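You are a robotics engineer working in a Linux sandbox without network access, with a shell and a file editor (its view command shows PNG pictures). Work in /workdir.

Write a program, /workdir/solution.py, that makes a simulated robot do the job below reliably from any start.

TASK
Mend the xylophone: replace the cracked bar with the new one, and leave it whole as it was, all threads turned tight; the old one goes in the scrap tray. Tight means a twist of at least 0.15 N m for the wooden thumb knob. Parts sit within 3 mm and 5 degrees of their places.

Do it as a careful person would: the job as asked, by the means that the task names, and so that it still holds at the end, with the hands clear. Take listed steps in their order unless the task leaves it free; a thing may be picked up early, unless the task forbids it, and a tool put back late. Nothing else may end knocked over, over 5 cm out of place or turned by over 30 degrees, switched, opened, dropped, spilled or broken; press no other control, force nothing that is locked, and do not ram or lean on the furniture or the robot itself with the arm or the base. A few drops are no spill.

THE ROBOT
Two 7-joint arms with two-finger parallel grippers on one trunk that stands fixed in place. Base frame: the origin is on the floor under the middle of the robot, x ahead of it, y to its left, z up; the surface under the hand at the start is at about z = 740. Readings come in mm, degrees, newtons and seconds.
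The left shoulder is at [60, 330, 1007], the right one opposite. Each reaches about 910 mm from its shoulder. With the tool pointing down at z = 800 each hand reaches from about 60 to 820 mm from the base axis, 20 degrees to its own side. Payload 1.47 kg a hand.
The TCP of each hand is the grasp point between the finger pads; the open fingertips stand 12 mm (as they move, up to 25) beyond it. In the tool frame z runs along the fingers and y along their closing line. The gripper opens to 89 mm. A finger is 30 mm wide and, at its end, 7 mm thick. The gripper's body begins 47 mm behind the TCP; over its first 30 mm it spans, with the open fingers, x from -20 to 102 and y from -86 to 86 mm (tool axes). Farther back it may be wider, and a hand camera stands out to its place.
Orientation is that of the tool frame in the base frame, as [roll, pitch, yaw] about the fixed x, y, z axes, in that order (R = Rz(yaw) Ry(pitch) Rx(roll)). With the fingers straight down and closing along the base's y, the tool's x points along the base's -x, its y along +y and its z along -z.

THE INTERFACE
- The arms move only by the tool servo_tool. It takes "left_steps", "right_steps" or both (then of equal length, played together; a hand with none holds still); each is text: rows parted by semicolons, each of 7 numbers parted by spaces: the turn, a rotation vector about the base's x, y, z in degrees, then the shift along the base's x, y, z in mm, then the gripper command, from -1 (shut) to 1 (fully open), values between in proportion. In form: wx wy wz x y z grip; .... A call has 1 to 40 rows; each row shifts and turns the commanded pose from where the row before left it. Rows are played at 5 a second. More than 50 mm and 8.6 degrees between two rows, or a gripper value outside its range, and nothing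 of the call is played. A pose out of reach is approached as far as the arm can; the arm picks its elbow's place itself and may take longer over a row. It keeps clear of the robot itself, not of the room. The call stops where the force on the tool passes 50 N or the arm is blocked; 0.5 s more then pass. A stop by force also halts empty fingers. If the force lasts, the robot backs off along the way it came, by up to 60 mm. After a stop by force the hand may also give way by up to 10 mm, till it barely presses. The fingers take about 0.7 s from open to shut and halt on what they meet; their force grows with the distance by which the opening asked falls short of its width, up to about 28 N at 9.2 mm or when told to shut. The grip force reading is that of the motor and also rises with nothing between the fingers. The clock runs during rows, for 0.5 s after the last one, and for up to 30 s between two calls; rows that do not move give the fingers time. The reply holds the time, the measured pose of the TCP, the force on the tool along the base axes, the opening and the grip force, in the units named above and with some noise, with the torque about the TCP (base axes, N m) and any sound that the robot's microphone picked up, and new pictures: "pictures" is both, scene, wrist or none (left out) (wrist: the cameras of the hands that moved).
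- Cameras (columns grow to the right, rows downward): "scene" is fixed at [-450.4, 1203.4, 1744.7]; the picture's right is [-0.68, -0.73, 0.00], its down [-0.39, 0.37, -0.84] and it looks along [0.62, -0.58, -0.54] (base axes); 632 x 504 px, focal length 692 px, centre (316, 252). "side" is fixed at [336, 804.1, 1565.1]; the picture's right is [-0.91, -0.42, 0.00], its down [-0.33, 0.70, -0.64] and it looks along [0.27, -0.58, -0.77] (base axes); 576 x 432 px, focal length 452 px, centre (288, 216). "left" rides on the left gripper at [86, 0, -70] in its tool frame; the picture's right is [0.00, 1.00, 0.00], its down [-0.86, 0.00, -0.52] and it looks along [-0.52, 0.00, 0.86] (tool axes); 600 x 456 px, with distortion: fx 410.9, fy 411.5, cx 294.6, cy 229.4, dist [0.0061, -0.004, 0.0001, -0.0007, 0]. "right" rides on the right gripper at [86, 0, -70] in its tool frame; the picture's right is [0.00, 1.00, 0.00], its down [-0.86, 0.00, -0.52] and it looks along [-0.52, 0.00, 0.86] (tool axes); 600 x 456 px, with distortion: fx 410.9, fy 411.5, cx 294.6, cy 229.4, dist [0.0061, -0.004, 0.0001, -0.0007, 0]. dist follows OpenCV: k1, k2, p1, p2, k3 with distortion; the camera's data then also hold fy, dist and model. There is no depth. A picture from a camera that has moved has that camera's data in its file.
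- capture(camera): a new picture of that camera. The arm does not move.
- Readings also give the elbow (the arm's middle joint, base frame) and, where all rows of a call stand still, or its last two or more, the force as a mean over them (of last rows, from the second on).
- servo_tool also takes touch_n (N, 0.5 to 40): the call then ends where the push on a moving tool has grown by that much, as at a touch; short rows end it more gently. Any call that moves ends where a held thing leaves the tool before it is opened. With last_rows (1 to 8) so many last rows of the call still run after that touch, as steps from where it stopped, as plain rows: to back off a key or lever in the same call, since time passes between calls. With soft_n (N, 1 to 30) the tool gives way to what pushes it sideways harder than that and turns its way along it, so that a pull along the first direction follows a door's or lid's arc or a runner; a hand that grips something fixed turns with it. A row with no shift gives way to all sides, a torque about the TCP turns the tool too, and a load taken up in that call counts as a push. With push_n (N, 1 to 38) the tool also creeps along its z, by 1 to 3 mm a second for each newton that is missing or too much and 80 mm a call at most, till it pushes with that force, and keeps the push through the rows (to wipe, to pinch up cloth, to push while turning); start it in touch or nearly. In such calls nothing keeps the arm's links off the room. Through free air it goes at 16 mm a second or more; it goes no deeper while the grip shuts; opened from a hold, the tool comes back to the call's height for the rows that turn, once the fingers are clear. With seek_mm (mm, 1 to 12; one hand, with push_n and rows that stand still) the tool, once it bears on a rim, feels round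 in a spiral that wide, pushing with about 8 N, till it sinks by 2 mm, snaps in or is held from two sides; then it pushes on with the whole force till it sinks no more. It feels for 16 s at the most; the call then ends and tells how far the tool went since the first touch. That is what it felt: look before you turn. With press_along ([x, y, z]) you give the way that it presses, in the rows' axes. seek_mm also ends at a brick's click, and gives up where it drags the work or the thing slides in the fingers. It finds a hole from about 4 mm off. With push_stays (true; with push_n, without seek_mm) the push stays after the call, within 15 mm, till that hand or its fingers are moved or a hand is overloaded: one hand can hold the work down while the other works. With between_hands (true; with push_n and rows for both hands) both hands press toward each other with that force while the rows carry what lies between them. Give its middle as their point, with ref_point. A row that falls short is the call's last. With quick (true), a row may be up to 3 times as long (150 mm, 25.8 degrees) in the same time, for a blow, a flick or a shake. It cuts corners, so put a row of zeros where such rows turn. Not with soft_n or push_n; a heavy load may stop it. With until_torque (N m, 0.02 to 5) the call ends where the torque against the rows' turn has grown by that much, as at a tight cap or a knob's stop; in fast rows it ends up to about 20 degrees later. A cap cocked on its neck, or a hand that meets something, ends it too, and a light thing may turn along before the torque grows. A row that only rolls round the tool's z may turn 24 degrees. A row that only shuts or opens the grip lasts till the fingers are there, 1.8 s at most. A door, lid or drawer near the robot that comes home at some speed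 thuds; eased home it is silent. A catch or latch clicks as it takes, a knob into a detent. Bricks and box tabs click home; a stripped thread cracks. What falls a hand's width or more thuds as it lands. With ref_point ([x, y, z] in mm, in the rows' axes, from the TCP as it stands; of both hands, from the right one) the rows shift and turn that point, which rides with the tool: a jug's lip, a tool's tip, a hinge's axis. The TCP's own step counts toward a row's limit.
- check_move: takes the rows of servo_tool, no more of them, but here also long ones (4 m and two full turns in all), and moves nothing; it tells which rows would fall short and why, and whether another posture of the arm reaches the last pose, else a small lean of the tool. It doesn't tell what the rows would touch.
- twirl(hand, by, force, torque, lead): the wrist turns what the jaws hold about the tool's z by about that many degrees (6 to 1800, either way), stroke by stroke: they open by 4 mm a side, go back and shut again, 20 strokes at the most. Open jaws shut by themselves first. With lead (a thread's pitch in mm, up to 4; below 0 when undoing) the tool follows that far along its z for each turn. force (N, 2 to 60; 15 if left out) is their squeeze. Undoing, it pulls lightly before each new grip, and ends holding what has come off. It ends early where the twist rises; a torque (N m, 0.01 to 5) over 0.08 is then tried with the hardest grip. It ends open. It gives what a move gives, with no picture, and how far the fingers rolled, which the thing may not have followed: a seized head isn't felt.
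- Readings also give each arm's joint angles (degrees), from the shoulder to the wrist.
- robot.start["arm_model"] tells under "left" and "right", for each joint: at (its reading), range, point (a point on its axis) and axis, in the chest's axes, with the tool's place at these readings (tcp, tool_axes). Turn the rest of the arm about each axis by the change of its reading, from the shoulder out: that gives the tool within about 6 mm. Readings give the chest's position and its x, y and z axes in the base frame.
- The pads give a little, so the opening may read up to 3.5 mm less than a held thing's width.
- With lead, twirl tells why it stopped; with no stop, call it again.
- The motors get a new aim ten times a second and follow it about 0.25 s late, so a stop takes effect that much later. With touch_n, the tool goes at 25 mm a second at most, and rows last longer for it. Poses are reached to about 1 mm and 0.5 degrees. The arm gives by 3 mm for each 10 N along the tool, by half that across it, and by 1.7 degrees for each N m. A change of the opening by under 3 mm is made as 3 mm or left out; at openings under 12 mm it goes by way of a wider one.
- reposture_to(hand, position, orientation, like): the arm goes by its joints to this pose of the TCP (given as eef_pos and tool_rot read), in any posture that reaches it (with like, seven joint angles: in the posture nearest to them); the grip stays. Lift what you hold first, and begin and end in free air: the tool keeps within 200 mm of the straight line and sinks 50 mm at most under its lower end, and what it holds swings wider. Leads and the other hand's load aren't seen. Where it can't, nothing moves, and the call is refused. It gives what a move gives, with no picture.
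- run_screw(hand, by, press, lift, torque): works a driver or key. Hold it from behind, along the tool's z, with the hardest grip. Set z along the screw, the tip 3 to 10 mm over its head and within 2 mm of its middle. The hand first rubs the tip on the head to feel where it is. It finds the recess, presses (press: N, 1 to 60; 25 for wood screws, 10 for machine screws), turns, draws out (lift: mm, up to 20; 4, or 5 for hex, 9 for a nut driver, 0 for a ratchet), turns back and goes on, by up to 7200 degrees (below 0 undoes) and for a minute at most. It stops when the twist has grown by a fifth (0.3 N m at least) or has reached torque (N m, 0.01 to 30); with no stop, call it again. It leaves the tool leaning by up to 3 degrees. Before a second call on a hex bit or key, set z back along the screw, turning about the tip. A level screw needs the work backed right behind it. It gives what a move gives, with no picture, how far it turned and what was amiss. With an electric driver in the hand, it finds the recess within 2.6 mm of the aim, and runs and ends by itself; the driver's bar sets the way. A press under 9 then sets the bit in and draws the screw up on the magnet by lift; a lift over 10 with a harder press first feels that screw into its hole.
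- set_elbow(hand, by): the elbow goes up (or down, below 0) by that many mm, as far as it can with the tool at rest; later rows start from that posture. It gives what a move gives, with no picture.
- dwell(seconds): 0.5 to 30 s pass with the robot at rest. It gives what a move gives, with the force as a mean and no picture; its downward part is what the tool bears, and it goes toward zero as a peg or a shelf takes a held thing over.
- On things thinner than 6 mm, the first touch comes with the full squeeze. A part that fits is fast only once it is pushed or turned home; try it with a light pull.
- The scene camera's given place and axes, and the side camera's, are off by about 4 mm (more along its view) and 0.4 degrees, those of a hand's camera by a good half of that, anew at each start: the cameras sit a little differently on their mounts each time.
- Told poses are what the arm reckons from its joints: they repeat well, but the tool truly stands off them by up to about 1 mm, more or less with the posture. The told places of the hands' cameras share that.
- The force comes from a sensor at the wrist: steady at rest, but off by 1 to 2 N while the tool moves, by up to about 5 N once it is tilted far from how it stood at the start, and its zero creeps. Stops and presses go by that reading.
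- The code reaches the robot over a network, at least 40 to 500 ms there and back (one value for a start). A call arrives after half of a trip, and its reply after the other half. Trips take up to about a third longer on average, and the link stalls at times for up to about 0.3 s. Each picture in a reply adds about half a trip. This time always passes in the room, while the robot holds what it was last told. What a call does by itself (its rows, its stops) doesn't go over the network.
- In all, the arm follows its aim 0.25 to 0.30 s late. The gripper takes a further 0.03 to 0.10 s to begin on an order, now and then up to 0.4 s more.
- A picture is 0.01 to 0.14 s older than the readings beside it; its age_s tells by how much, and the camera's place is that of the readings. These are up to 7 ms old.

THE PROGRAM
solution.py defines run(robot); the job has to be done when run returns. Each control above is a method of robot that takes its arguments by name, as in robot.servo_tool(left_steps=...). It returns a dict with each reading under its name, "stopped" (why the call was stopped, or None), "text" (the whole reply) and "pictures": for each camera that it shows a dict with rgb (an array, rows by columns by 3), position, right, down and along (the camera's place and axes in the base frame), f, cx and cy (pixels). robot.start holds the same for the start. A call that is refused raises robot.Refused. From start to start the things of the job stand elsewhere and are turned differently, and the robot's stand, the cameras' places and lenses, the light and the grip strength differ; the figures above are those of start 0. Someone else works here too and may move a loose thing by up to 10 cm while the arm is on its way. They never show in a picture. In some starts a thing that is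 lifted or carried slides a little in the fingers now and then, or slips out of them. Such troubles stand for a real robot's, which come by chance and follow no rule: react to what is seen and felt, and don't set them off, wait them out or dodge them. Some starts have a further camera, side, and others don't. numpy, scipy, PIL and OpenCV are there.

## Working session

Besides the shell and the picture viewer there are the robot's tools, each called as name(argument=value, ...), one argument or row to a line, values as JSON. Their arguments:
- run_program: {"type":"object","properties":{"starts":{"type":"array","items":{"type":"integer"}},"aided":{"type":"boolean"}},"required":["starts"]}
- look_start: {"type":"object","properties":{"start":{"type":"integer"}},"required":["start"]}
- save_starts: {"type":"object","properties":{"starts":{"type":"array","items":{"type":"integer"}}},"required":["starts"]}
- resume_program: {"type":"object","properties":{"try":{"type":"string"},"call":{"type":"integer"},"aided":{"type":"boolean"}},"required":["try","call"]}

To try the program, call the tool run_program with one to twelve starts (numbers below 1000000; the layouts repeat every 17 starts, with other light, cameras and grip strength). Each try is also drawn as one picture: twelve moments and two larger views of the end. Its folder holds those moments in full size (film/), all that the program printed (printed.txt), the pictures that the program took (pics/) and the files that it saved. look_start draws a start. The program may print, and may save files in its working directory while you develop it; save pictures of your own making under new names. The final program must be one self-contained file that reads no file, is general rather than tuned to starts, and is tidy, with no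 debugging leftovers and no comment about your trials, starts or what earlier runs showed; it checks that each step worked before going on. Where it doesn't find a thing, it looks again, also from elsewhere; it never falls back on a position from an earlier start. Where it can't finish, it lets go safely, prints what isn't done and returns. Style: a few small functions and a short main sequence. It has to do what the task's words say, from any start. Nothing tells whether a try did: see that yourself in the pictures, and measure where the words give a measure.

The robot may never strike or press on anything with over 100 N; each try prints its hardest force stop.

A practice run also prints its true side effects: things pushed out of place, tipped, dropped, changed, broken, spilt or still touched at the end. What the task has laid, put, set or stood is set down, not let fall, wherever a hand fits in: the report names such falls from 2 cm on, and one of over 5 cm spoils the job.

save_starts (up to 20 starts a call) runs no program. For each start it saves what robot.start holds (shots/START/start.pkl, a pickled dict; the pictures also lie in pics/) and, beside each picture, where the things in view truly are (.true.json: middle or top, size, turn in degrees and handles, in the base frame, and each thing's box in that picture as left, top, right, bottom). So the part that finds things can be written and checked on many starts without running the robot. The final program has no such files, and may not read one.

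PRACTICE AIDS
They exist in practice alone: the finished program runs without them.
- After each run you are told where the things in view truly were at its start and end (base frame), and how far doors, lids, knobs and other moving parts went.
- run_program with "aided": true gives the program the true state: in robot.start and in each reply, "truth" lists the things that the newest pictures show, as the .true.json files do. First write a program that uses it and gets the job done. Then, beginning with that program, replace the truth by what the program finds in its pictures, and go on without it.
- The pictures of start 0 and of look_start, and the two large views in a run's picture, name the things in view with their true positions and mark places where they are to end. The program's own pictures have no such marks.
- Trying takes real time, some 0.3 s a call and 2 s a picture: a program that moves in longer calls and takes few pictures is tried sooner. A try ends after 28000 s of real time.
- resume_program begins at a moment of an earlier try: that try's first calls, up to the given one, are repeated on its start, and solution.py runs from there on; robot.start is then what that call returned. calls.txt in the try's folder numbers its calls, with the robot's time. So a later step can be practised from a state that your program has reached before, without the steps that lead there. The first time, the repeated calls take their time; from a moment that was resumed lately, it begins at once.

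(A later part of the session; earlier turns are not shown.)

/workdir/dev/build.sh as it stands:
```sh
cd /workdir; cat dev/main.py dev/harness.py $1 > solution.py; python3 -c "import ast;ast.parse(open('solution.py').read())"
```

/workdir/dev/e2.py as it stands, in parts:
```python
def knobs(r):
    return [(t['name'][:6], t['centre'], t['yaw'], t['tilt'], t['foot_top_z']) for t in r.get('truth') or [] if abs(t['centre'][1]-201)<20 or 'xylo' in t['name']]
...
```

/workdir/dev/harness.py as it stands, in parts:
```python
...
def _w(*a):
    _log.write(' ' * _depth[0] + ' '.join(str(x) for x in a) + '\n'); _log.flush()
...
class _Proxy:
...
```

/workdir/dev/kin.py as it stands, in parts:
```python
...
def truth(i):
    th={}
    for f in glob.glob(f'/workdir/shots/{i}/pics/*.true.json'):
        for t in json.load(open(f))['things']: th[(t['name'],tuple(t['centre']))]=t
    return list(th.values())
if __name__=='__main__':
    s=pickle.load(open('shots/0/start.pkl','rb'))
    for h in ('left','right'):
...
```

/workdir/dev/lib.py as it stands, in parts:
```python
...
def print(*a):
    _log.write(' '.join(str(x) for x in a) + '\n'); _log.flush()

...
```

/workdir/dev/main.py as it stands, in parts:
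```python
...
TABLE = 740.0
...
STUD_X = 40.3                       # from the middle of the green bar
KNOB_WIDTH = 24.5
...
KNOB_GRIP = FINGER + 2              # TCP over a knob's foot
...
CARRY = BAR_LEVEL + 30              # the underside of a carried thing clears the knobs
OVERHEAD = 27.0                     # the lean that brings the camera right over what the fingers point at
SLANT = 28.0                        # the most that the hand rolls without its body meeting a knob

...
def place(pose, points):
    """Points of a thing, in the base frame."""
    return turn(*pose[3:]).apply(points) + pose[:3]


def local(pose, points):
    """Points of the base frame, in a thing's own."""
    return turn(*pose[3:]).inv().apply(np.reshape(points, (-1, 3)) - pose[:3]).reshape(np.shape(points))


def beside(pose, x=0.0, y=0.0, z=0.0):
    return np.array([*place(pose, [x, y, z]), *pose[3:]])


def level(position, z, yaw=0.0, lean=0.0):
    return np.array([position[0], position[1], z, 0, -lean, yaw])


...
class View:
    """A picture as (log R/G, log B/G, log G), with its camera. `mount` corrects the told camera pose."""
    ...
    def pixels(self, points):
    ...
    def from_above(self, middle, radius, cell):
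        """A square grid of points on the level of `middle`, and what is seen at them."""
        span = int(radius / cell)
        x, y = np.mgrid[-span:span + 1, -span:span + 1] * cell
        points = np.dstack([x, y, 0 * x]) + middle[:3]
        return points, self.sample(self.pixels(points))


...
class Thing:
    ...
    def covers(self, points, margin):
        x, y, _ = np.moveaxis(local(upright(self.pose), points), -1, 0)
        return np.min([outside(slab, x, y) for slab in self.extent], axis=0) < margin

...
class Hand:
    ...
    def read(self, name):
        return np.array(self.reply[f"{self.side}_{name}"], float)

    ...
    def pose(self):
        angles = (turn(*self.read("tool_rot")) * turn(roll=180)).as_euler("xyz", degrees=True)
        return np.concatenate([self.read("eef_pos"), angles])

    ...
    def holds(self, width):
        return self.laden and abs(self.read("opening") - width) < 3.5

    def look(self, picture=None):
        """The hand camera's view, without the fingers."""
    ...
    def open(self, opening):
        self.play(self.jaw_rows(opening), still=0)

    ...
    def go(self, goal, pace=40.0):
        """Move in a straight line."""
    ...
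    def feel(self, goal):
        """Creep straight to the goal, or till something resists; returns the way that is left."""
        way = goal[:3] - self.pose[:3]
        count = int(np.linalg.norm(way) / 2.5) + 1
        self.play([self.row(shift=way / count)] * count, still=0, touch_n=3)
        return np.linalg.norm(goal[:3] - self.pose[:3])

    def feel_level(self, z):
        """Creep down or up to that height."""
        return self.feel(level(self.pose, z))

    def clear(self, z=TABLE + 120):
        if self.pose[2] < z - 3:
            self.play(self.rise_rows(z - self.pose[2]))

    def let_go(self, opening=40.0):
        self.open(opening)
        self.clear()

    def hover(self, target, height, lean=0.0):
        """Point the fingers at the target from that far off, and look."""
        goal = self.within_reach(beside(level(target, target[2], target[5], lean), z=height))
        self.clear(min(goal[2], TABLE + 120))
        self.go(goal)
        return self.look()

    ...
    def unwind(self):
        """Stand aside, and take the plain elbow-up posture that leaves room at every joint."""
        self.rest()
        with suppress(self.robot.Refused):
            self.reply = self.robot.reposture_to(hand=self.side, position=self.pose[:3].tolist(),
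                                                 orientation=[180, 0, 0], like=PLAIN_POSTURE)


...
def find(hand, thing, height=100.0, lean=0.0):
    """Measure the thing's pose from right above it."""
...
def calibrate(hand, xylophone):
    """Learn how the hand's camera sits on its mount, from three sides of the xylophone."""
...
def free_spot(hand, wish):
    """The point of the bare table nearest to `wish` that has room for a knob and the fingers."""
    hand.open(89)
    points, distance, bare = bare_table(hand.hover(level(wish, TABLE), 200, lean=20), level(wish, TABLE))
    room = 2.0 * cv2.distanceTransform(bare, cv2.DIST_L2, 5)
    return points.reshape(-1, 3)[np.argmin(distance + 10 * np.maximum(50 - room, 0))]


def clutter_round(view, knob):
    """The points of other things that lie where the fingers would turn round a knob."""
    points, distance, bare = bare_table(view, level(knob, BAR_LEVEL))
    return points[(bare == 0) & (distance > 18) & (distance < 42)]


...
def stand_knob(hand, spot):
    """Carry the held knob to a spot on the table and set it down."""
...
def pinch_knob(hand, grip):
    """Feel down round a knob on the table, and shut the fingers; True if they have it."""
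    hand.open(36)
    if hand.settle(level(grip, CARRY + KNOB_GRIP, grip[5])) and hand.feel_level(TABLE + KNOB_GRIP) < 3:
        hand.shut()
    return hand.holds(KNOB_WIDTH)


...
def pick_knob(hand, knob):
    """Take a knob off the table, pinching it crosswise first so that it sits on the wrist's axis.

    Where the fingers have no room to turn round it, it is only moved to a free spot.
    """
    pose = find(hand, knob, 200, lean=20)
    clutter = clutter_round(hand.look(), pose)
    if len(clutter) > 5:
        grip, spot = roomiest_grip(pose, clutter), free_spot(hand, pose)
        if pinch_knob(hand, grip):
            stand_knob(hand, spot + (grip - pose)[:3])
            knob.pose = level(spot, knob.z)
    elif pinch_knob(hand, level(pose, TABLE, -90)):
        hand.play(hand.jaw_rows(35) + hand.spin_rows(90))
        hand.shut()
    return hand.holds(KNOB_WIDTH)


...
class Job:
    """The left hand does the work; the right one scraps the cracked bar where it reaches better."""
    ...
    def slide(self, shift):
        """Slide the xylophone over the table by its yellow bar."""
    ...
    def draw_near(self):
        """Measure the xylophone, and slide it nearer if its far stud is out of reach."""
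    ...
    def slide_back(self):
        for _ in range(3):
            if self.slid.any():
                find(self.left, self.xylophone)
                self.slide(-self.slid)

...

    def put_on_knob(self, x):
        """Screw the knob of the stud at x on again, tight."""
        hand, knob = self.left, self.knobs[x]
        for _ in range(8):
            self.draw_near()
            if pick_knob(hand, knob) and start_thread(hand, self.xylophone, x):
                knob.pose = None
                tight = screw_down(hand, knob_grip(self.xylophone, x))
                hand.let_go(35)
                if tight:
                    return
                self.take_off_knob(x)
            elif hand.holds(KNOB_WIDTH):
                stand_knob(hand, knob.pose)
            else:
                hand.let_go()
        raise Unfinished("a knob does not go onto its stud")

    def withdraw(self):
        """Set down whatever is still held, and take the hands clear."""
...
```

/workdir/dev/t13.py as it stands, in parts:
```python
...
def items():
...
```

```bash
cd /workdir && sed -n 368,400p runs/044_start156/log.txt | sed 's/ J [-0-9 ]* F / F /' | cut -c1-200; cat dev/sum2.py; python3 dev/sum2.py '044_*' | cut -c1-220
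```

```text
  #199 472.8 servo l 2 d 0.6 -0.7 1.6 -0.6 | p 670.7 57.0 810.9 r -179.8 0.2 124.3 F -0.6 0.0 0.0 T -0.01 op 35.6 
  #200 473.9 servo l 1 d 0.0 0.0 0.0 0.0 | p 670.5 56.9 810.8 r -179.8 0.2 124.3 F -1.4 0.0 0.0 T -0.01 op 24.8 
  #201 477.8 servo l 14 d 0.0 0.0 -0.8 -288.0 | p 671.2 57.2 809.8 r -179.9 0.1 -163.7 F -0.4 0.5 0.1 T 0.0 op 24.8 
  #202 481.7 servo l 15 d 0.0 0.0 0.0 288.3 | p 670.4 56.8 809.9 r -180.0 0.2 124.9 F -0.4 0.3 -0.3 T 0.0 op 34.9 
  #203 482.9 servo l 2 d -0.2 0.6 -0.5 -0.3 | p 670.8 57.8 809.1 r -179.7 -0.1 124.7 F -0.7 -0.3 0.2 T 0.0 op 34.9 
  #204 484.0 servo l 1 d 0.0 0.0 0.0 0.0 | p 670.6 57.4 809.2 r -179.7 -0.1 124.7 F -1.4 -0.4 0.0 T 0.02 op 24.8 
  #205 487.5 servo l 14 d 0.0 0.0 -0.8 -288.0 | p 670.1 57.5 810.1 r -179.7 0.1 -116.6 F 0.5 0.3 -1.1 T -0.11 op 24.8 STOP stopped in row 13 (left hand): the torque grew by the amount asked; the comma
  > tighten (left) 
   #206 490.6 servo l 11 d 0.0 0.0 0.0 189.9 | p 669.6 57.0 810.4 r -179.7 0.1 73.4 F -0.7 0.0 -0.5 T -0.02 op 35.6 
   #207 491.7 servo l 2 d 0.5 0.5 -0.3 -0.1 | p 670.4 57.9 810.0 r -179.7 0.1 73.3 F -0.5 0.1 0.0 T -0.01 op 35.6 
   #208 493.1 servo l 1 d 0.0 0.0 0.0 0.0 | p 670.3 57.7 810.2 r -179.7 0.1 73.2 F 0.0 0.0 0.2 T -0.06 op 24.5 
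   #209 500.2 servo l 32 d 0.0 0.0 0.0 -90.0 | p 670.3 57.2 809.9 r -179.7 0.0 -16.7 F -0.2 0.1 -0.4 T 0.04 op 24.5 
   #210 501.3 servo l 1 d 0.0 0.0 0.0 0.0 | p 670.3 57.1 810.0 r -179.7 0.0 -16.7 F -0.4 0.0 -0.3 T 0.0 op 34.9 
   #211 502.4 servo l 1 d 0.0 0.0 0.0 0.0 | p 670.3 57.2 809.9 r -179.8 0.0 -16.7 F -0.1 -0.3 -0.3 T -0.11 op 24.5 
   #212 508.7 servo l 22 d 0.0 0.0 0.0 -60.0 | p 670.0 57.2 809.9 r -179.9 0.2 -76.3 F -2.3 -0.5 -0.3 T 0.1 op 24.5 
  < tighten  = False
  #213 511.8 servo l 11 d 0.0 0.0 0.0 200.9 | p 669.9 57.4 809.9 r -179.9 0.2 124.1 F -0.5 -0.1 0.0 T 0.0 op 35.3 
  #214 512.9 servo l 2 d 0.3 0.0 -0.9 0.5 | p 671.0 57.2 809.5 r -179.5 -0.2 124.5 F -0.3 -0.2 0.2 T -0.01 op 35.3 
  #215 514.0 servo l 1 d 0.0 0.0 0.0 0.0 | p 670.6 56.8 809.5 r -179.5 -0.2 124.4 F -1.1 -0.7 0.4 T 0.0 op 24.8 
  #216 515.0 servo l 14 d 0.0 0.0 -0.8 -288.0 | p 670.4 57.2 809.5 r -179.5 -0.2 122.8 F -1.9 0.1 -0.1 T -0.19 op 24.8 STOP stopped in row 2 (left hand): the torque grew by the amount asked; the comma
  > tighten (left) 
   #217 516.7 servo l 4 d 0.0 0.0 0.0 -35.3 | p 670.9 57.2 810.1 r -179.4 -0.2 87.5 F -0.4 0.0 -0.1 T 0.0 op 34.9 
   #218 517.8 servo l 2 d -0.5 0.0 -0.6 0.0 | p 670.7 57.1 808.7 r -179.4 -0.3 87.7 F -0.4 -0.1 -0.1 T 0.0 op 34.9 
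   #219 518.9 servo l 1 d 0.0 0.0 0.0 0.0 | p 670.5 57.1 808.9 r -179.4 -0.2 87.7 F -0.2 -0.1 -0.2 T 0.01 op 24.8 
   #220 526.0 servo l 32 d 0.0 0.0 0.0 -90.0 | p 670.2 56.9 808.4 r -179.5 -0.1 -1.7 F 0.0 0.2 -0.1 T 0.26 op 24.8 
   #221 527.1 servo l 1 d 0.0 0.0 0.0 0.0 | p 670.3 56.8 809.0 r -179.6 -0.1 -2.4 F -0.4 0.0 0.0 T -0.01 op 34.9 
   #222 528.2 servo l 1 d 0.0 0.0 0.0 0.0 | p 670.2 56.9 808.9 r -179.6 -0.1 -2.3 F -0.4 0.0 0.0 T -0.12 op 24.8 
   #223 531.6 servo l 22 d 0.0 0.0 0.0 -60.0 | p 669.9 57.2 808.9 r -179.6 -0.1 -28.9 F -0.3 0.3 0.0 T -0.11 op 24.5 STOP stopped in row 10 (left hand): the torque grew by the amount asked; the comman
  < tighten  = True
 < screw_down  = True
 #224 532.8 servo l 1 d 0.0 0.0 0.0 0.0 | p 669.9 57.2 808.9 r -179.6 -0.1 -28.4 F -0.4 0.1 -0.1 T -0.01 op 35.3 
 #225 534.3 servo l 4 d 0.0 0.0 51.1 0.0 | p 669.8 57.3 859.9 r -179.6 -0.1 -28.3 F -0.3 0.1 -0.3 T 0.0 op 35.3 
< put_on_knob  = None
# in-hand offsets, thread starts, tightening torques
import sys,re,glob,numpy as np
num=lambda s:np.array([float(x) for x in re.findall(r'-?\d+\.?\d*',s)])
for run in sorted(sum((glob.glob('runs/'+a) for a in sys.argv[1:]),[]),key=lambda r:int(r.split('start')[1])):
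    T=open(run+'/log.txt').read(); out=[]
    for m in re.finditer(r'> seat_bar \(left, xylophone, (.*?)\) (.*?)< seat_bar  = (\w+)',T,re.S):
        p=None; d=[]
        for l in m[2].split('\n'):
            q=re.search(r'\| p (\S+ \S+ \S+)',l)
            if q: p=num(q[1])
            q=re.search(r'< fit \(\(pic\d+\), \(green\)\) = \(\[(.*?)\]',l)
            if q: f=num(q[1]); d.append(np.r_[f[:3]-p-num(m[1]),f[4]].round(1).tolist())
        out.append(f'seat n={len(d)} {d[0]}')
    for m in re.finditer(r'> start_thread(.*?)< start_thread  = (\w+)',T,re.S): out.append(f"st{m[1].count('> find')}")
    for m in re.finditer(r'> unscrew(.*?)< unscrew  = (\w+)',T,re.S): out.append(f"u{len(re.findall(r' 288.0 ',m[1]))}")
    for m in re.finditer(r'> screw_down(.*?)< screw_down  = (\w+)',T,re.S):
        t=re.findall(r' T (\S+) ',m[1]); out.append(f"sd{m[1].count('> tighten')} T{t[-2]},{t[-1]}")
    print(run[5:],' '.join(out))
044_start111 seat n=5 [1.1, -1.4, 0.9, 0.5] st1 st1 u8 u8 sd1 T-0.09,-0.13 sd1 T0.04,-0.1
044_start132 seat n=2 [0.4, 0.1, 0.4, -0.1] st1 st1 u8 u8 sd1 T-0.13,-0.14 sd1 T-0.07,-0.17
044_start134 seat n=1 [-0.4, -0.4, 0.1, 0.5] st1 st1 u8 u8 sd1 T0.05,-0.11 sd1 T-0.01,-0.13
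044_start137 seat n=1 [0.3, 0.1, 0.6, 0.3] st1 st1 u8 u8 sd1 T-0.01,-0.18 sd1 T0.05,-0.17
044_start145 seat n=1 [0.3, -0.2, 0.1, 0.4] st1 st1 u8 u8 sd1 T-0.03,-0.04 sd1 T0.01,-0.14
044_start150 seat n=1 [0.4, -0.8, 0.8, 0.1] st1 st1 u8 u8 sd1 T0.1,0.0 sd1 T0.01,-0.09
044_start151 seat n=1 [0.8, 0.2, 0.3, 1.2] st1 st1 u8 u8 sd1 T0.04,-0.12 sd1 T-0.02,-0.08
044_start152 seat n=1 [0.3, -0.0, 0.3, 0.6] st1 st1 u8 u8 sd1 T0.01,-0.13 sd1 T0.06,-0.11
044_start153 seat n=1 [0.6, 0.7, 0.5, 0.8] st1 st1 u8 u8 sd1 T0.07,-0.26 sd1 T0.05,-0.04
044_start154 seat n=2 [0.5, -0.2, 0.4, 0.8] st1 st1 u8 u8 sd1 T-0.01,-0.11 sd1 T0.03,0.0
044_start155 seat n=2 [0.4, 0.5, 0.6, -0.0] st1 st1 u8 u8 sd1 T-0.02,-0.1 sd1 T-0.08,-0.06
044_start156 seat n=1 [0.2, 0.1, 0.2, 0.0] st1 st1 u8 u8 sd2 T-0.12,-0.11 sd1 T0.05,-0.18
```

```bash
cd /workdir && python3 - <<'EOF'
s=open('dev/main.py').read()
a='''        for _ in range(8):
            self.draw_near()
            if pick_knob('''
assert s.count(a)==1
s=s.replace(a,'''        for _ in range(8):
            hand.unwind()
            self.draw_near()
            if pick_knob(''')
open('dev/main.py','w').write(s)
EOF
grep '< find' runs/041_start205/log.txt | sed -n 1,30p | cut -c1-70
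cat > dev/e_crowd.py <<'EOF'

def run(robot):
    robot = _Proxy(robot); job = Job(robot); h = job.left; X = job.xylophone
    h.jaws = 40 / 44.5 - 1
    X.pose = np.array([653.5, 34.5, 776, 0, 0, 0])
    calibrate(h, X)
    for x, k in job.knobs.items():
        k.pose = level(place(X.pose, [-130, 0.8 * x, 0]), k.z); k.far_limit = X.pose[0] + 125
    knob, other = job.knobs[STUD_X], job.knobs[-STUD_X]
    find(h, other)
    o = local(X.pose, other.pose[:3])
    for spot in [(-88, 54), (-83, 54), (-82, 0), (-83, 81), (-96, 162), (o[0] + 3, o[1] + 28), (o[0] + 27, o[1]), (-84, -100)]:
        home = level(place(X.pose, [-130, 32, 0]), knob.z)
        p = find(h, knob)
        side = abs(spot[1] - o[1] - 28) < 1
        pinch_knob(h, beside(level(p, p[2], 90 if side else 0), 0 if side else -11))
        goal = place(X.pose, [spot[0] - (0 if side else 11), spot[1], 0])
        if spot[0] == o[0] + 27:
            h.clear(CARRY + KNOB_GRIP); h.go(level(goal, h.pose[2])); h.feel_level(TABLE + KNOB_GRIP)
        else:
            way = goal + ([0, 20, 0] if side else [-20, 0, 0])
            h.clear(CARRY + KNOB_GRIP); h.go(level(way, h.pose[2], h.pose[5])); h.feel_level(TABLE + KNOB_GRIP + 3)
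            h.feel(level(goal, h.pose[2])); h.feel_level(TABLE + KNOB_GRIP - 1)
        h.let_go(32)
        knob.pose = home if spot[1] > -60 and spot[1] < 120 else level(goal, knob.z)
        _w('TEST', spot)
        try:
            for n in range(4):
                h.unwind(); job.draw_near()
                if pick_knob(h, knob): break
                h.let_go()
            print(spot, 'picked' if h.holds(KNOB_WIDTH) else 'FAILED', n, X.pose.round(1))
            if h.holds(KNOB_WIDTH):
                stand_knob(h, home); knob.pose = home
        except Unfinished as e:
            print(spot, e); break
    job.withdraw()
EOF
sh dev/build.sh dev/e_crowd.py
```

```text
  < find  = [674. 24.6 775.8 -0. -0. -0. ]
 < find  = [668.5 365.6 757.3 0. -0. -9.7]
  < find  = [676.6 24.3 776. -0. 0. -0.2]
  < find  = [656.1 34.2 775.9 -0. -0. -0.3]
  < find  = [655.9 34.1 775.9 -0. 0. -0.3]
 < find  = [527. 4. 748. -0. 0. 0.]
  < find  = [655.8 34.5 775.9 -0. 0. -0.5]
  < find  = [655.6 34.7 775.9 -0. 0. -0.5]
 < find  = [527.2 66.2 748. -0. 0. -0. ]
  < find  = [655.9 33.9 775.9 -0. 0. -0.4]
   < find  = [655.2 29.2 776.1 0. 0. -0.1]
 < find  = [ 649.4 -210.2 754.3 -0. 0. -3.1]
 < find  = [654.1 32.8 775.8 -0. -0.5 -0.4]
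 < find  = [ 649.5 -210. 754.2 -0. 0. -3.1]
 < find  = [ 650.1 -211.1 749.4 -0. 2.1 -3.4]
  < find  = [655.8 33.6 775.9 -0. 0. -0.4]
 < find  = [668.5 365.6 757.5 0. -0. -9.7]
  < find  = [655.9 33.6 775.9 -0. 0. -0.4]
 < find  = [656.9 33.6 775.5 0. -0.5 -0.5]
  < find  = [655.7 33.9 775.9 -0. 0. -0.4]
  < find  = [526.8 66.6 748. 0. -0. -0. ]
  < find  = [655.8 33.6 775.8 -0. 0. -0.4]
  < find  = [655.5 33.2 775.9 -0. 0. -0.6]
  < find  = [526.6 3.9 748. 0. -0. -0. ]
  < find  = [655.7 33.1 775.7 -0. 0. -0.6]
 < find  = [655.8 33.7 775.9 -0. 0. -1.1]
```

resume_program(
  try="040_start205",
  call=168,
  aided=true,
)

```text
start 205: the program ran to its end; ended at 634 s after 131 calls; force stops 0; side effects: none; picture: runs/045_start205/film.png
truly, at the start (base frame, mm): toy xylophone middle [676.0, 78.0, 765.0], turned -90.0 degrees; red bar middle [676.0, 186.0, 776.0], turned -90.0 degrees; orange bar middle [676.0, 132.0, 776.0], turned -90.0 degrees; yellow bar middle [676.0, 78.0, 776.0], turned -90.0 degrees; new bar middle [668.0, 365.0, 758.0], turned -100.0 degrees; blue bar middle [676.0, -30.0, 776.0], turned -90.0 degrees; wooden thumb knob middle [626.0, 186.0, 790.0], turned -90.0 degrees; wooden thumb knob middle [726.0, 186.0, 790.0], turned -90.0 degrees; wooden thumb knob middle [629.0, 132.0, 790.0], turned -90.0 degrees; wooden thumb knob middle [723.0, 132.0, 790.0], turned -90.0 degrees; wooden thumb knob middle [632.0, 78.0, 790.0], turned -90.0 degrees; wooden thumb knob middle [719.0, 78.0, 790.0], turned -90.0 degrees; wooden thumb knob middle [636.0, 24.0, 790.0], turned -90.0 degrees; wooden thumb knob middle [716.0, 24.0, 790.0], turned -90.0 degrees; wooden thumb knob middle [639.0, -30.0, 790.0], turned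 -90.0 degrees; wooden thumb knob middle [713.0, -30.0, 790.0], turned -90.0 degrees
truly, at the end (base frame, mm): toy xylophone middle [656.0, 88.0, 765.0], turned -90.0 degrees; red bar middle [656.0, 196.0, 776.0], turned -90.0 degrees; orange bar middle [656.0, 142.0, 776.0], turned -90.0 degrees; yellow bar middle [656.0, 88.0, 776.0], turned -90.0 degrees; new bar middle [656.0, 34.0, 776.0], turned -90.0 degrees; blue bar middle [656.0, -20.0, 776.0], turned -90.0 degrees; wooden thumb knob middle [606.0, 196.0, 790.0], turned -90.0 degrees; wooden thumb knob middle [706.0, 196.0, 790.0], turned -90.0 degrees; wooden thumb knob middle [609.0, 142.0, 790.0], turned -90.0 degrees; wooden thumb knob middle [702.0, 142.0, 790.0], turned -90.0 degrees; wooden thumb knob middle [612.0, 88.0, 790.0], turned -90.0 degrees; wooden thumb knob middle [699.0, 88.0, 790.0], turned -90.0 degrees; wooden thumb knob middle [526.0, 3.0, 748.0], turned 41.0 degrees; wooden thumb knob middle [581.0, 126.0, 748.0], turned 40.0 degrees; wooden thumb knob middle [618.0, -20.0, 790.0], turned -90.0 degrees; wooden thumb knob middle [693.0, -20.0, 790.0], turned -90.0 degrees
(-88, 54) FAILED 3 [656.5  34.4 775.9  -0.    0.   -0.2]
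(-83, 54) the knob was not found
```

```bash
cd /workdir && r=045_start205; n=$(grep -n 'TEST' runs/$r/log.txt | head -1 | cut -d: -f1); sed -n "$((n-22)),$((n+62))p" runs/$r/log.txt | grep -v '> find\|draw_near' | sed "s/ J [-0-9 ]* F / F /; s/('new ba[^)]*), //; s/, \[[-0-9. ]*\], \([0-9.]*\))$/ \1/" | cut -c1-170; ls runs/$r/pics/*.png | tail -42 | xargs -n1 basename | tr '\n' ' '
```

```text
 < match (pic12, knob) = ([526.1 2.7 748. 0. 0. 0. ], 0.99)
 < fit ((pic12), (wood)) = ([526.8 2.8 748. 0. 0. -0. ] 18.00
< find  = [526.8 2.8 748. 0. 0. -0. ]
 #13 437.0 servo l 3 d 1.2 63.8 0.5 0.1 | p 526.7 67.1 847.8 r 180.0 -0.1 0.0 F -0.2 0.2 0.1 T 0.02 op 39.9 
 #14 capture left [('toy xy', [656, 88, 765], -90, 0), ('wooden', [526, 3, 748], 41, 0), ('wooden', [527, 67, 748], 44, 0)]
 < match (pic14, knob) = ([526.4 67.2 748. 0. 0. 0. ], 0.96)
 < fit ((pic14), (wood)) = ([527.3 66.7 748. -0. 0. -0. ] 18.00
< find  = [527.3 66.7 748. -0. 0. -0. ]
> pinch_knob (left, [516.3 66.7 748. 0. -0. 0. ]) 
 #15 438.7 servo l 1 d 0.0 0.0 0.0 0.0 | p 526.8 66.8 848.0 r -180.0 -0.1 0.5 F 0.1 0.1 0.2 T 0.02 op 36.0 
 #16 439.8 servo l 2 d -10.5 -0.1 -15.0 -0.5 | p 515.9 66.7 833.7 r 179.9 0.1 -0.4 F 0.0 0.3 0.2 T 0.02 op 36.0 
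 #17 446.0 servo l 27 d 0.0 0.0 -66.7 0.0 | p 515.9 66.5 765.5 r 179.9 0.2 -0.4 F -0.1 0.3 0.3 T 0.03 op 36.0 
 #18 447.4 servo l 1 d 0.0 0.0 0.0 0.0 | p 516.1 66.8 765.8 r 179.9 0.2 -0.3 F 0.0 0.4 0.3 T 0.03 op 0.0 
< pinch_knob  = False
#19 449.0 servo l 4 d 0.0 0.0 67.2 0.0 | p 516.2 66.9 833.1 r 179.9 0.1 -0.3 F 0.0 0.3 0.2 T 0.02 op 0.0 
#20 450.2 servo l 2 d 21.2 21.9 0.0 0.0 | p 537.5 88.8 832.6 r 179.9 0.2 -0.3 F 0.0 0.4 0.0 T 0.01 op 0.0 
#21 456.2 servo l 26 d 0.0 0.0 -62.6 0.0 | p 537.9 89.1 770.5 r 179.9 0.2 -0.4 F 0.1 0.4 0.2 T 0.03 op 0.0 
#22 458.9 servo l 8 d 19.5 -0.3 0.0 0.0 | p 554.7 88.6 770.8 r 179.9 0.2 -0.4 F -0.3 0.2 0.3 T 0.02 op 0.0 STOP stopped in row 8 (left hand): the force on the tool change
#23 460.1 servo l 2 d 0.0 0.0 -4.8 0.0 | p 554.8 88.5 765.1 r 179.9 0.2 -0.3 F 0.0 0.2 0.2 T 0.02 op 0.0 
#24 461.4 servo l 1 d 0.0 0.0 0.0 0.0 | p 554.8 88.6 765.3 r 179.9 0.2 -0.3 F -0.1 0.3 0.4 T 0.02 op 32.0 
#25 463.2 servo l 5 d 0.0 0.0 94.7 0.0 | p 554.9 88.6 860.8 r 179.9 0.1 -0.4 F -0.2 0.3 0.0 T 0.02 op 32.0 
TEST (-88, 54)
#26 466.2 servo l 11 d -94.8 341.2 139.2 0.0 | p 460.1 430.3 998.9 r 179.9 0.1 -0.3 F 0.1 0.4 0.1 T 0.02 op 32.0 
#27 467.3 repos l 1 d 0.0 0.0 0.0 0.0 | p 460.2 430.2 998.8 r -180.0 0.2 0.2 F -0.1 0.2 0.0 T 0.02 op 32.0 
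  #28 470.9 servo l 13 d 196.0 -395.7 -123.1 -0.4 | p 655.0 33.9 875.4 r -179.9 -0.3 -0.3 F 0.0 0.2 0.3 T 0.02 op 32.0 
  #29 capture left [('toy xy', [656, 88, 765], -90, 0), ('wooden', [526, 3, 748], 41, 0), ('wooden', [574, 122, 748], 30, 0)]
  < match (pic29, xylophone) = ([656.2 34.5 776. 0. 0. 0. ], 0.40)
  < fit ((pic29), (red, orange, yellow, blue)) = ([656.4 34.5 775.9 -0. 0. -0.2] 71.83
 < find  = [656.4 34.5 775.9 -0. 0. -0.2]
> pick_knob (left, knob) 
  #30 474.1 servo l 7 d -197.0 33.1 60.5 0.3 | p 458.6 67.0 935.9 r -180.0 -20.0 0.1 F 0.0 0.5 0.1 T -0.02 op 32.0 
  #31 capture left [('toy xy', [656, 88, 765], -90, 0), ('wooden', [526, 3, 748], 41, 0), ('wooden', [574, 122, 748], 30, 0)]
  < match (pic31, knob) = ([574.4 123. 748. 0. 0. 0. ], 0.87)
  < fit ((pic31), (wood)) = ([575. 122.1 748. 0. 0. -0. ] 16.50
  #32 476.0 servo l 3 d 48.0 55.2 0.0 -0.1 | p 507.3 122.7 936.1 r -179.9 -19.9 -0.3 F -0.1 0.4 0.1 T -0.01 op 32.0 
  #33 capture left [('toy xy', [656, 88, 765], -90, 0), ('wooden', [526, 3, 748], 41, 0), ('wooden', [574, 122, 748], 30, 0)]
  < match (pic33, knob) = ([575. 122.1 748. 0. 0. 0. ], 0.85)
  < fit ((pic33), (wood)) = ([574.9 122.5 748. -0. -0. 0. ] 13.51
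 < find  = [574.9 122.5 748. -0. -0. 0. ]
 #34 capture left [('toy xy', [656, 88, 765], -90, 0), ('wooden', [526, 3, 748], 41, 0), ('wooden', [574, 122, 748], 30, 0)]
 > free_spot (left, [574.9 122.5 748. -0. -0. 0. ]) 
  #35 478.6 servo l 1 d 0.0 0.0 0.0 0.0 | p 506.9 122.5 936.1 r -179.9 -19.9 -0.3 F -0.1 0.2 0.1 T -0.01 op 88.8 
  #36 479.8 servo l 2 d -0.4 0.0 -8.2 0.3 | p 506.7 122.9 928.0 r 179.7 -20.1 0.2 F 0.0 0.6 0.2 T -0.02 op 88.8 
  #37 capture left [('toy xy', [656, 88, 765], -90, 0), ('wooden', [526, 3, 748], 41, 0), ('wooden', [574, 122, 748], 30, 0)]
 < free_spot  = [514.9 108.5 740. ]
 > pinch_knob (left, [564. 121.6 748. 0. -0. 5. ]) 
  #38 481.7 servo l 1 d 0.0 0.0 0.0 0.0 | p 506.8 122.4 927.6 r 179.7 -20.1 0.1 F -0.1 0.5 0.1 T -0.01 op 35.6 
  #39 483.3 servo l 4 d 57.2 -0.8 -94.6 4.9 | p 563.7 121.5 832.4 r -179.6 0.2 4.9 F 0.2 0.8 -0.1 T 0.02 op 35.6 
  #40 486.6 servo l 27 d 0.0 0.0 -65.4 0.0 | p 563.9 121.6 806.8 r -179.6 0.0 4.9 F 0.0 0.4 0.4 T 0.02 op 36.0 STOP stopped in row 13 (left hand): the force on the tool c
 < pinch_knob  = False
< pick_knob  = False
#41 487.6 servo l 1 d 0.0 0.0 0.0 0.0 | p 563.9 121.5 806.7 r -179.6 0.0 4.9 F 0.0 0.4 0.2 T 0.02 op 39.9 
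#42 489.2 servo l 4 d 0.0 0.0 53.3 0.0 | p 563.8 121.4 860.2 r -179.6 0.0 4.9 F -0.1 0.1 -0.1 T 0.02 op 39.9 
#43 492.2 servo l 10 d -103.7 308.4 139.8 0.0 | p 459.9 430.7 1000.0 r -180.0 0.0 5.0 F -0.1 0.5 0.3 T 0.02 op 39.9 
#44 493.3 repos l 1 d 0.0 0.0 0.0 0.0 | p 460.0 430.2 999.8 r 180.0 0.0 -0.2 F -0.2 0.4 0.3 T 0.02 op 39.9 
  #45 496.9 servo l 13 d 196.4 -395.7 -123.9 -0.0 | p 656.6 34.6 876.9 r 180.0 0.0 -0.1 F -0.1 0.4 0.1 T 0.02 op 39.9 
  #46 capture left [('toy xy', [656, 88, 765], -90, 0), ('wooden', [526, 3, 748], 41, 0), ('wooden', [574, 122, 748], 30, 0)]
  < match (pic46, xylophone) = ([656.4 34.5 776. 0. 0. 0. ], 0.42)
  < fit ((pic46), (red, orange, yellow, blue)) = ([656.5 34.4 775.9 -0. 0. -0.2] 72.07
 < find  = [656.5 34.4 775.9 -0. 0. -0.2]
> pick_knob (left, knob) 
  #47 499.9 servo l 6 d -150.1 87.9 59.0 0.1 | p 507.0 123.2 935.3 r 179.9 -19.9 0.2 F 0.2 0.4 0.1 T -0.01 op 39.9 
  #48 capture left [('toy xy', [656, 88, 765], -90, 0), ('wooden', [526, 3, 748], 41, 0), ('wooden', [574, 122, 748], 30, 0)]
  < match (pic48, knob) = ([574.9 122.5 748. 0. 0. 0. ], 0.85)
  < fit ((pic48), (wood)) = ([574.7 122.5 748. -0. -0. -0. ] 13.50
 < find  = [574.7 122.5 748. -0. -0. -0. ]
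 #49 capture left [('toy xy', [656, 88, 765], -90, 0), ('wooden', [526, 3, 748], 41, 0), ('wooden', [574, 122, 748], 30, 0)]
 > free_spot (left, [574.7 122.5 748. -0. -0. -0. ]) 
  #50 502.2 servo l 1 d 0.0 0.0 0.0 0.0 | p 507.1 122.9 935.0 r 179.9 -19.8 0.2 F -0.1 0.4 -0.1 T -0.01 op 88.8 
  #51 503.4 servo l 2 d -0.8 -0.4 -7.1 -0.2 | p 506.1 122.0 928.3 r -179.8 -20.3 0.1 F 0.3 0.6 0.1 T -0.02 op 88.8 
  #52 capture left [('toy xy', [656, 88, 765], -90, 0), ('wooden', [526, 3, 748], 41, 0), ('wooden', [574, 122, 748], 30, 0)]
 < free_spot  = [514.7 108.5 740. ]
 > pinch_knob (left, [563.8 121.6 748. 0. -0. 5. ]) 
  #53 505.2 servo l 1 d 0.0 0.0 0.0 0.0 | p 506.2 121.9 928.5 r -179.8 -20.3 0.0 F 0.0 0.6 -0.1 T -0.02 op 36.3 
  #54 507.0 servo l 4 d 57.6 -0.3 -95.5 5.0 | p 563.3 122.3 832.7 r 179.8 0.0 4.7 F 0.1 0.5 0.2 T 0.02 op 36.3 
  #55 508.2 servo l 2 d 0.5 -0.7 0.3 0.3 | p 563.7 121.4 833.3 r 179.8 -0.1 5.2 F 0.0 0.5 0.2 T 0.02 op 36.3 
210_left.png 212_left.png 214_left.png 216_left.png 218_left.png 220_left.png 237_left.png 239_left.png 241_left.png 242_left.png 245_left.png 255_left.png 257_left.png 258_left.png 261_left.png 271_left.png 274_left.png 275_left.png 278_left.png 287_left.png 289_left.png 290_left.png 293_left.png 302_left.png 306_left.png 308_left.png 310_left.png 325_left.png 327_left.png 329_left.png 334_left.png 336_left.png 338_left.png 340_left.png 342_left.png 
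```

```bash
cd /workdir && ls shots | tr '\n' ' '; cat > /tmp/t3.py <<'EOF'
import sys,json,cv2,glob,pickle,numpy as np
sys.path.insert(0,'/workdir/dev')
from main import *
tiles=[]; done=set()
for d in sorted(glob.glob('shots/*'),key=lambda d:int(d.split('/')[1])):
    n=int(d.split('/')[1])
    s=pickle.load(open(d+'/start.pkl','rb'))
    cam='side' if 'side' in s['pictures'] else None
    if n%17 in done or cam is None: continue
    T=[t for f in glob.glob(d+'/pics/*.true.json') for t in (lambda j: j if isinstance(j,list) else j.get('things',[]))(json.load(open(f)))]
    x=[t for t in T if 'xylo' in t['name']]
    if not x: print(n,'none'); continue
    done.add(n%17)
    c=np.array(x[0]['centre'],float); pic=s['pictures'][cam]; v=View(pic)
    pts,_=v.from_above(level(c+[60,0,0],TABLE),260,1.6)
    rgb=cv2.remap(np.ascontiguousarray(pic['rgb'][:,:,::-1]),v.pixels(pts).astype(np.float32),None,cv2.INTER_LINEAR)
    for dx,col in ((86,(0,255,255)),(111,(0,0,255)),(161,(255,0,0))):
        r=int(162+(dx-60)/1.6); cv2.line(rgb,(0,r),(325,r),col,1)
    rgb=rgb[::-1,::-1].copy(); cv2.putText(rgb,str(n),(5,20),0,0.7,(0,0,255),2); tiles.append(rgb)
print(len(tiles))
while len(tiles)%5: tiles.append(tiles[0]*0)
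cv2.imwrite('/tmp/m1.png',np.vstack([np.hstack(tiles[i:i+5]) for i in range(0,len(tiles),5)]))
EOF
python3 /tmp/t3.py
```

```text
0 1 10 11 12 13 14 15 16 2 3 4 5 6 7 8 9 17
```

View /tmp/m1.png

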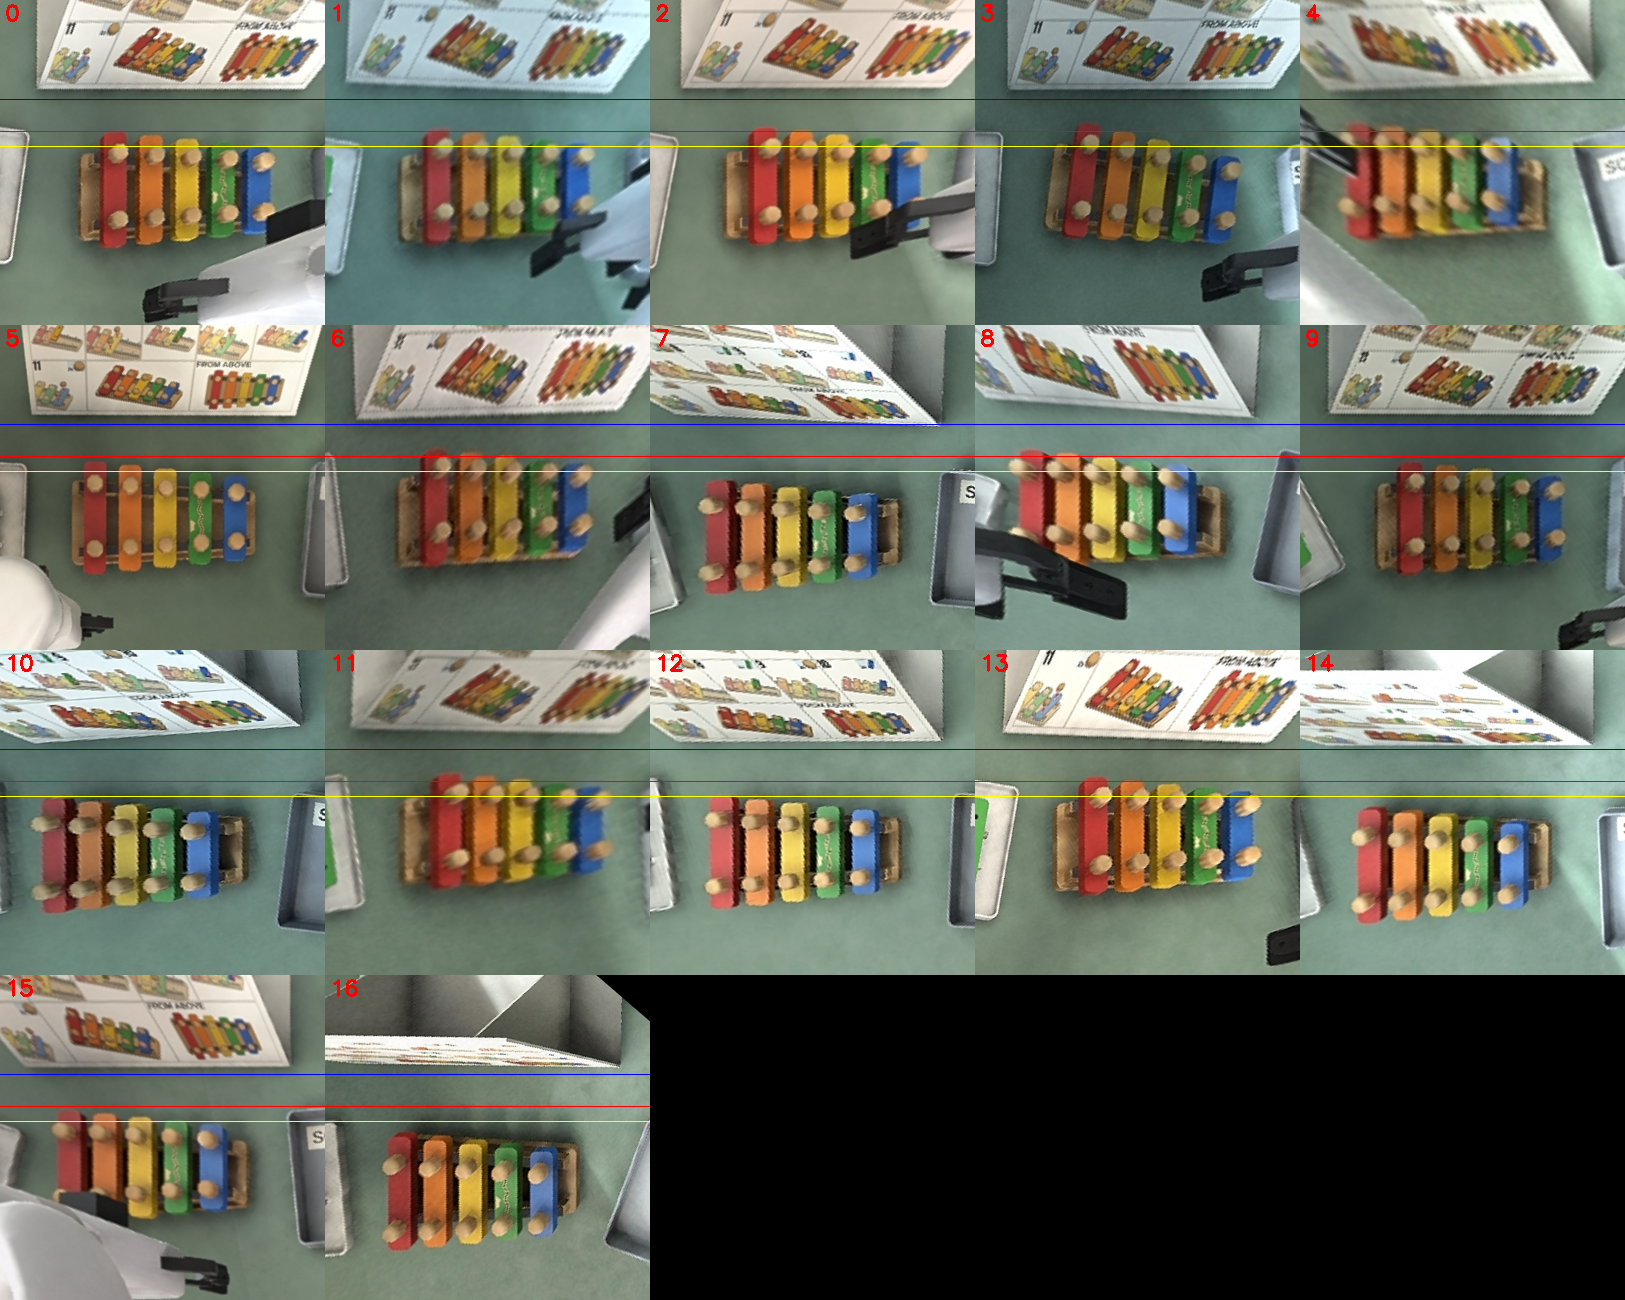

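```bash
cd /workdir && python3 - <<'EOF'
s=open('dev/main.py').read()
def rep(a,b):
    global s
    assert s.count(a)==1,(s.count(a),a)
    s=s.replace(a,b)
rep('''    pose = find(hand, knob, 200, lean=20)
    clutter = clutter_round(hand.look(), pose)
''','''    pose = knob.pose
    clutter = clutter_round(hand.hover(pose, *SURVEY), pose)
''')
rep('''hand.hover(level(wish, TABLE), 200, lean=20)''','''hand.hover(level(wish, TABLE), *SURVEY)''')
rep('''SLANT = 28.0   ''','''SURVEY = 200.0, 20.0                # the same from farther off: the distance and the lean
SLANT = 28.0   ''')
rep('''    def put_on_knob(self, x):
''','''    def uncover(self, knob):
        """Find a knob on the table; where it may lie under the ends of the bars, slide the xylophone off it."""
        with suppress(Unfinished):
            if not self.xylophone.covers(find(self.left, knob, *SURVEY)[:3], 16):
                return
        if self.slid[0] < 15:
            find(self.left, self.xylophone)
            self.slide(level([25, 0], 0))
        find(self.left, knob, *SURVEY)

    def put_on_knob(self, x):
''')
rep('''            self.draw_near()
            if pick_knob(''','''            self.draw_near()
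            self.uncover(knob)
            if pick_knob(''')
s=s.replace('SURVEY','HIGH_OVERHEAD')
s=s.replace('HIGH_OVERHEAD = 200.0, 20.0                #','HIGH_OVERHEAD = 200.0, 20.0         #')
open('dev/main.py','w').write(s)
EOF
grep -n 'OVERHEAD' dev/main.py; awk 'length>120' dev/main.py
cat > dev/e_resc.py <<'EOF'

def run(robot):
    robot = _Proxy(robot); job = Job(robot); h = job.left
    h.jaws = 40 / 44.5 - 1
    job.xylophone.pose = np.array([653.5, 34.5, 776, 0, 0, 0])
    calibrate(h, job.xylophone)
    job.slid = np.array([-21., 10, 0, 0, 0, 0])
    for x, k in job.knobs.items():
        k.pose = level(place(job.xylophone.pose, [-130, 0.8 * x, 0]), k.z); k.far_limit = job.xylophone.pose[0] + 145
    try:
        job.put_on_knob(STUD_X); print('far done')
        job.put_on_knob(-STUD_X); print('near done')
        job.slide_back()
    except Unfinished as e:
        print(e)
    job.withdraw()
EOF
sh dev/build.sh dev/e_resc.py; tail -n +160 runs/045_start205/calls.txt | wc -l; grep -n 'TEST' runs/045_start205/log.txt; tail -5 runs/045_start205/calls.txt; sed -n 166,172p runs/045_start205/calls.txt
```

```text
28:OVERHEAD = 27.0                     # the lean that brings the camera right over what the fingers point at
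29:HIGH_OVERHEAD = 200.0, 20.0         # the same from farther off: the distance and the lean
521:    points, distance, bare = bare_table(hand.hover(level(wish, TABLE), *HIGH_OVERHEAD), level(wish, TABLE))
679:    clutter = clutter_round(hand.hover(pose, *HIGH_OVERHEAD), pose)
762:        find(self.left, self.new, lean=OVERHEAD)
831:            pose, deeper = find(hand, old, lean=OVERHEAD), 5
848:            pose = find(hand, new, lean=OVERHEAD)
861:            if not self.xylophone.covers(find(self.left, knob, *HIGH_OVERHEAD)[:3], 16):
866:        find(self.left, knob, *HIGH_OVERHEAD)
140
43:TEST (-88, 54)
204:TEST (-83, 54)
295 627.8 s capture
296 630.1 s servo_tool
297 630.4 s capture
298 632.8 s servo_tool
299 634.0 s servo_tool
166 409.2 s servo_tool
167 409.5 s capture
168 411.2 s servo_tool
169 414.6 s servo_tool
170 416.2 s reposture_to
171 419.8 s servo_tool
172 420.0 s capture
```

resume_program(
  try="045_start205",
  call=193,
  aided=true,
)

```text
start 205: the program ran to its end; ended at 860 s after 181 calls; force stops 0; side effects: none; picture: runs/046_start205/film.png
truly, at the start (base frame, mm): toy xylophone middle [676.0, 78.0, 765.0], turned -90.0 degrees; red bar middle [676.0, 186.0, 776.0], turned -90.0 degrees; orange bar middle [676.0, 132.0, 776.0], turned -90.0 degrees; yellow bar middle [676.0, 78.0, 776.0], turned -90.0 degrees; new bar middle [668.0, 365.0, 758.0], turned -100.0 degrees; blue bar middle [676.0, -30.0, 776.0], turned -90.0 degrees; wooden thumb knob middle [626.0, 186.0, 790.0], turned -90.0 degrees; wooden thumb knob middle [726.0, 186.0, 790.0], turned -90.0 degrees; wooden thumb knob middle [629.0, 132.0, 790.0], turned -90.0 degrees; wooden thumb knob middle [723.0, 132.0, 790.0], turned -90.0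 degrees; wooden thumb knob middle [632.0, 78.0, 790.0], turned -90.0 degrees; wooden thumb knob middle [719.0, 78.0, 790.0], turned -90.0 degrees; wooden thumb knob middle [636.0, 24.0, 790.0], turned -90.0 degrees; wooden thumb knob middle [716.0, 24.0, 790.0], turned -90.0 degrees; wooden thumb knob middle [639.0, -30.0, 790.0], turned -90.0 degrees; wooden thumb knob middle [713.0, -30.0, 790.0], turned -90.0 degrees
truly, at the end (base frame, mm): toy xylophone middle [674.0, 80.0, 765.0], turned -91.0 degrees; red bar middle [676.0, 188.0, 776.0], turned -91.0 degrees; orange bar middle [675.0, 134.0, 776.0], turned -91.0 degrees; yellow bar middle [674.0, 80.0, 776.0], turned -91.0 degrees; new bar middle [673.0, 27.0, 776.0], turned -91.0 degrees; blue bar middle [671.0, -28.0, 776.0], turned -91.0 degrees; wooden thumb knob middle [627.0, 189.0, 790.0], turned -91.0 degrees; wooden thumb knob middle [726.0, 187.0, 790.0], turned -91.0 degrees; wooden thumb knob middle [629.0, 135.0, 790.0], turned -91.0 degrees; wooden thumb knob middle [722.0, 133.0, 790.0], turned -91.0 degrees; wooden thumb knob middle [630.0, 81.0, 790.0], turned -91.0 degrees; wooden thumb knob middle [717.0, 79.0, 790.0], turned -91.0 degrees; wooden thumb knob middle [632.0, 27.0, 790.0], turned 137.0 degrees; wooden thumb knob middle [713.0, 25.0, 790.0], turned 142.0 degrees; wooden thumb knob middle [634.0, -27.0, 790.0], turned -91.0 degrees; wooden thumb knob middle [709.0, -29.0, 790.0], turned -91.0 degrees
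far done
near done
```

resume_program(
  try="045_start205",
  call=299,
  aided=true,
)

```text
start 205: the program ran to its end; ended at 1069 s after 202 calls; force stops 0; side effects: none; picture: runs/047_start205/film.png
truly, at the start (base frame, mm): toy xylophone middle [676.0, 78.0, 765.0], turned -90.0 degrees; red bar middle [676.0, 186.0, 776.0], turned -90.0 degrees; orange bar middle [676.0, 132.0, 776.0], turned -90.0 degrees; yellow bar middle [676.0, 78.0, 776.0], turned -90.0 degrees; new bar middle [668.0, 365.0, 758.0], turned -100.0 degrees; blue bar middle [676.0, -30.0, 776.0], turned -90.0 degrees; wooden thumb knob middle [626.0, 186.0, 790.0], turned -90.0 degrees; wooden thumb knob middle [726.0, 186.0, 790.0], turned -90.0 degrees; wooden thumb knob middle [629.0, 132.0, 790.0], turned -90.0 degrees; wooden thumb knob middle [723.0, 132.0, 790.0], turned -90.0 degrees; wooden thumb knob middle [632.0, 78.0, 790.0], turned -90.0 degrees; wooden thumb knob middle [719.0, 78.0, 790.0], turned -90.0 degrees; wooden thumb knob middle [636.0, 24.0, 790.0], turned -90.0 degrees; wooden thumb knob middle [716.0, 24.0, 790.0], turned -90.0 degrees; wooden thumb knob middle [639.0, -30.0, 790.0], turned -90.0 degrees; wooden thumb knob middle [713.0, -30.0, 790.0], turned -90.0 degrees
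truly, at the end (base frame, mm): toy xylophone middle [678.0, 80.0, 765.0], turned -91.0 degrees; red bar middle [680.0, 188.0, 776.0], turned -91.0 degrees; orange bar middle [679.0, 134.0, 776.0], turned -91.0 degrees; yellow bar middle [678.0, 80.0, 776.0], turned -91.0 degrees; new bar middle [678.0, 26.0, 776.0], turned -90.0 degrees; blue bar middle [676.0, -28.0, 776.0], turned -91.0 degrees; wooden thumb knob middle [630.0, 189.0, 790.0], turned -91.0 degrees; wooden thumb knob middle [730.0, 187.0, 790.0], turned -91.0 degrees; wooden thumb knob middle [633.0, 135.0, 790.0], turned -91.0 degrees; wooden thumb knob middle [726.0, 133.0, 790.0], turned -91.0 degrees; wooden thumb knob middle [635.0, 81.0, 790.0], turned -91.0 degrees; wooden thumb knob middle [722.0, 79.0, 790.0], turned -91.0 degrees; wooden thumb knob middle [637.0, 27.0, 790.0], turned -13.0 degrees; wooden thumb knob middle [717.0, 25.0, 790.0], turned 150.0 degrees; wooden thumb knob middle [639.0, -27.0, 790.0], turned -91.0 degrees; wooden thumb knob middle [713.0, -29.0, 790.0], turned -91.0 degrees
far done
near done
```

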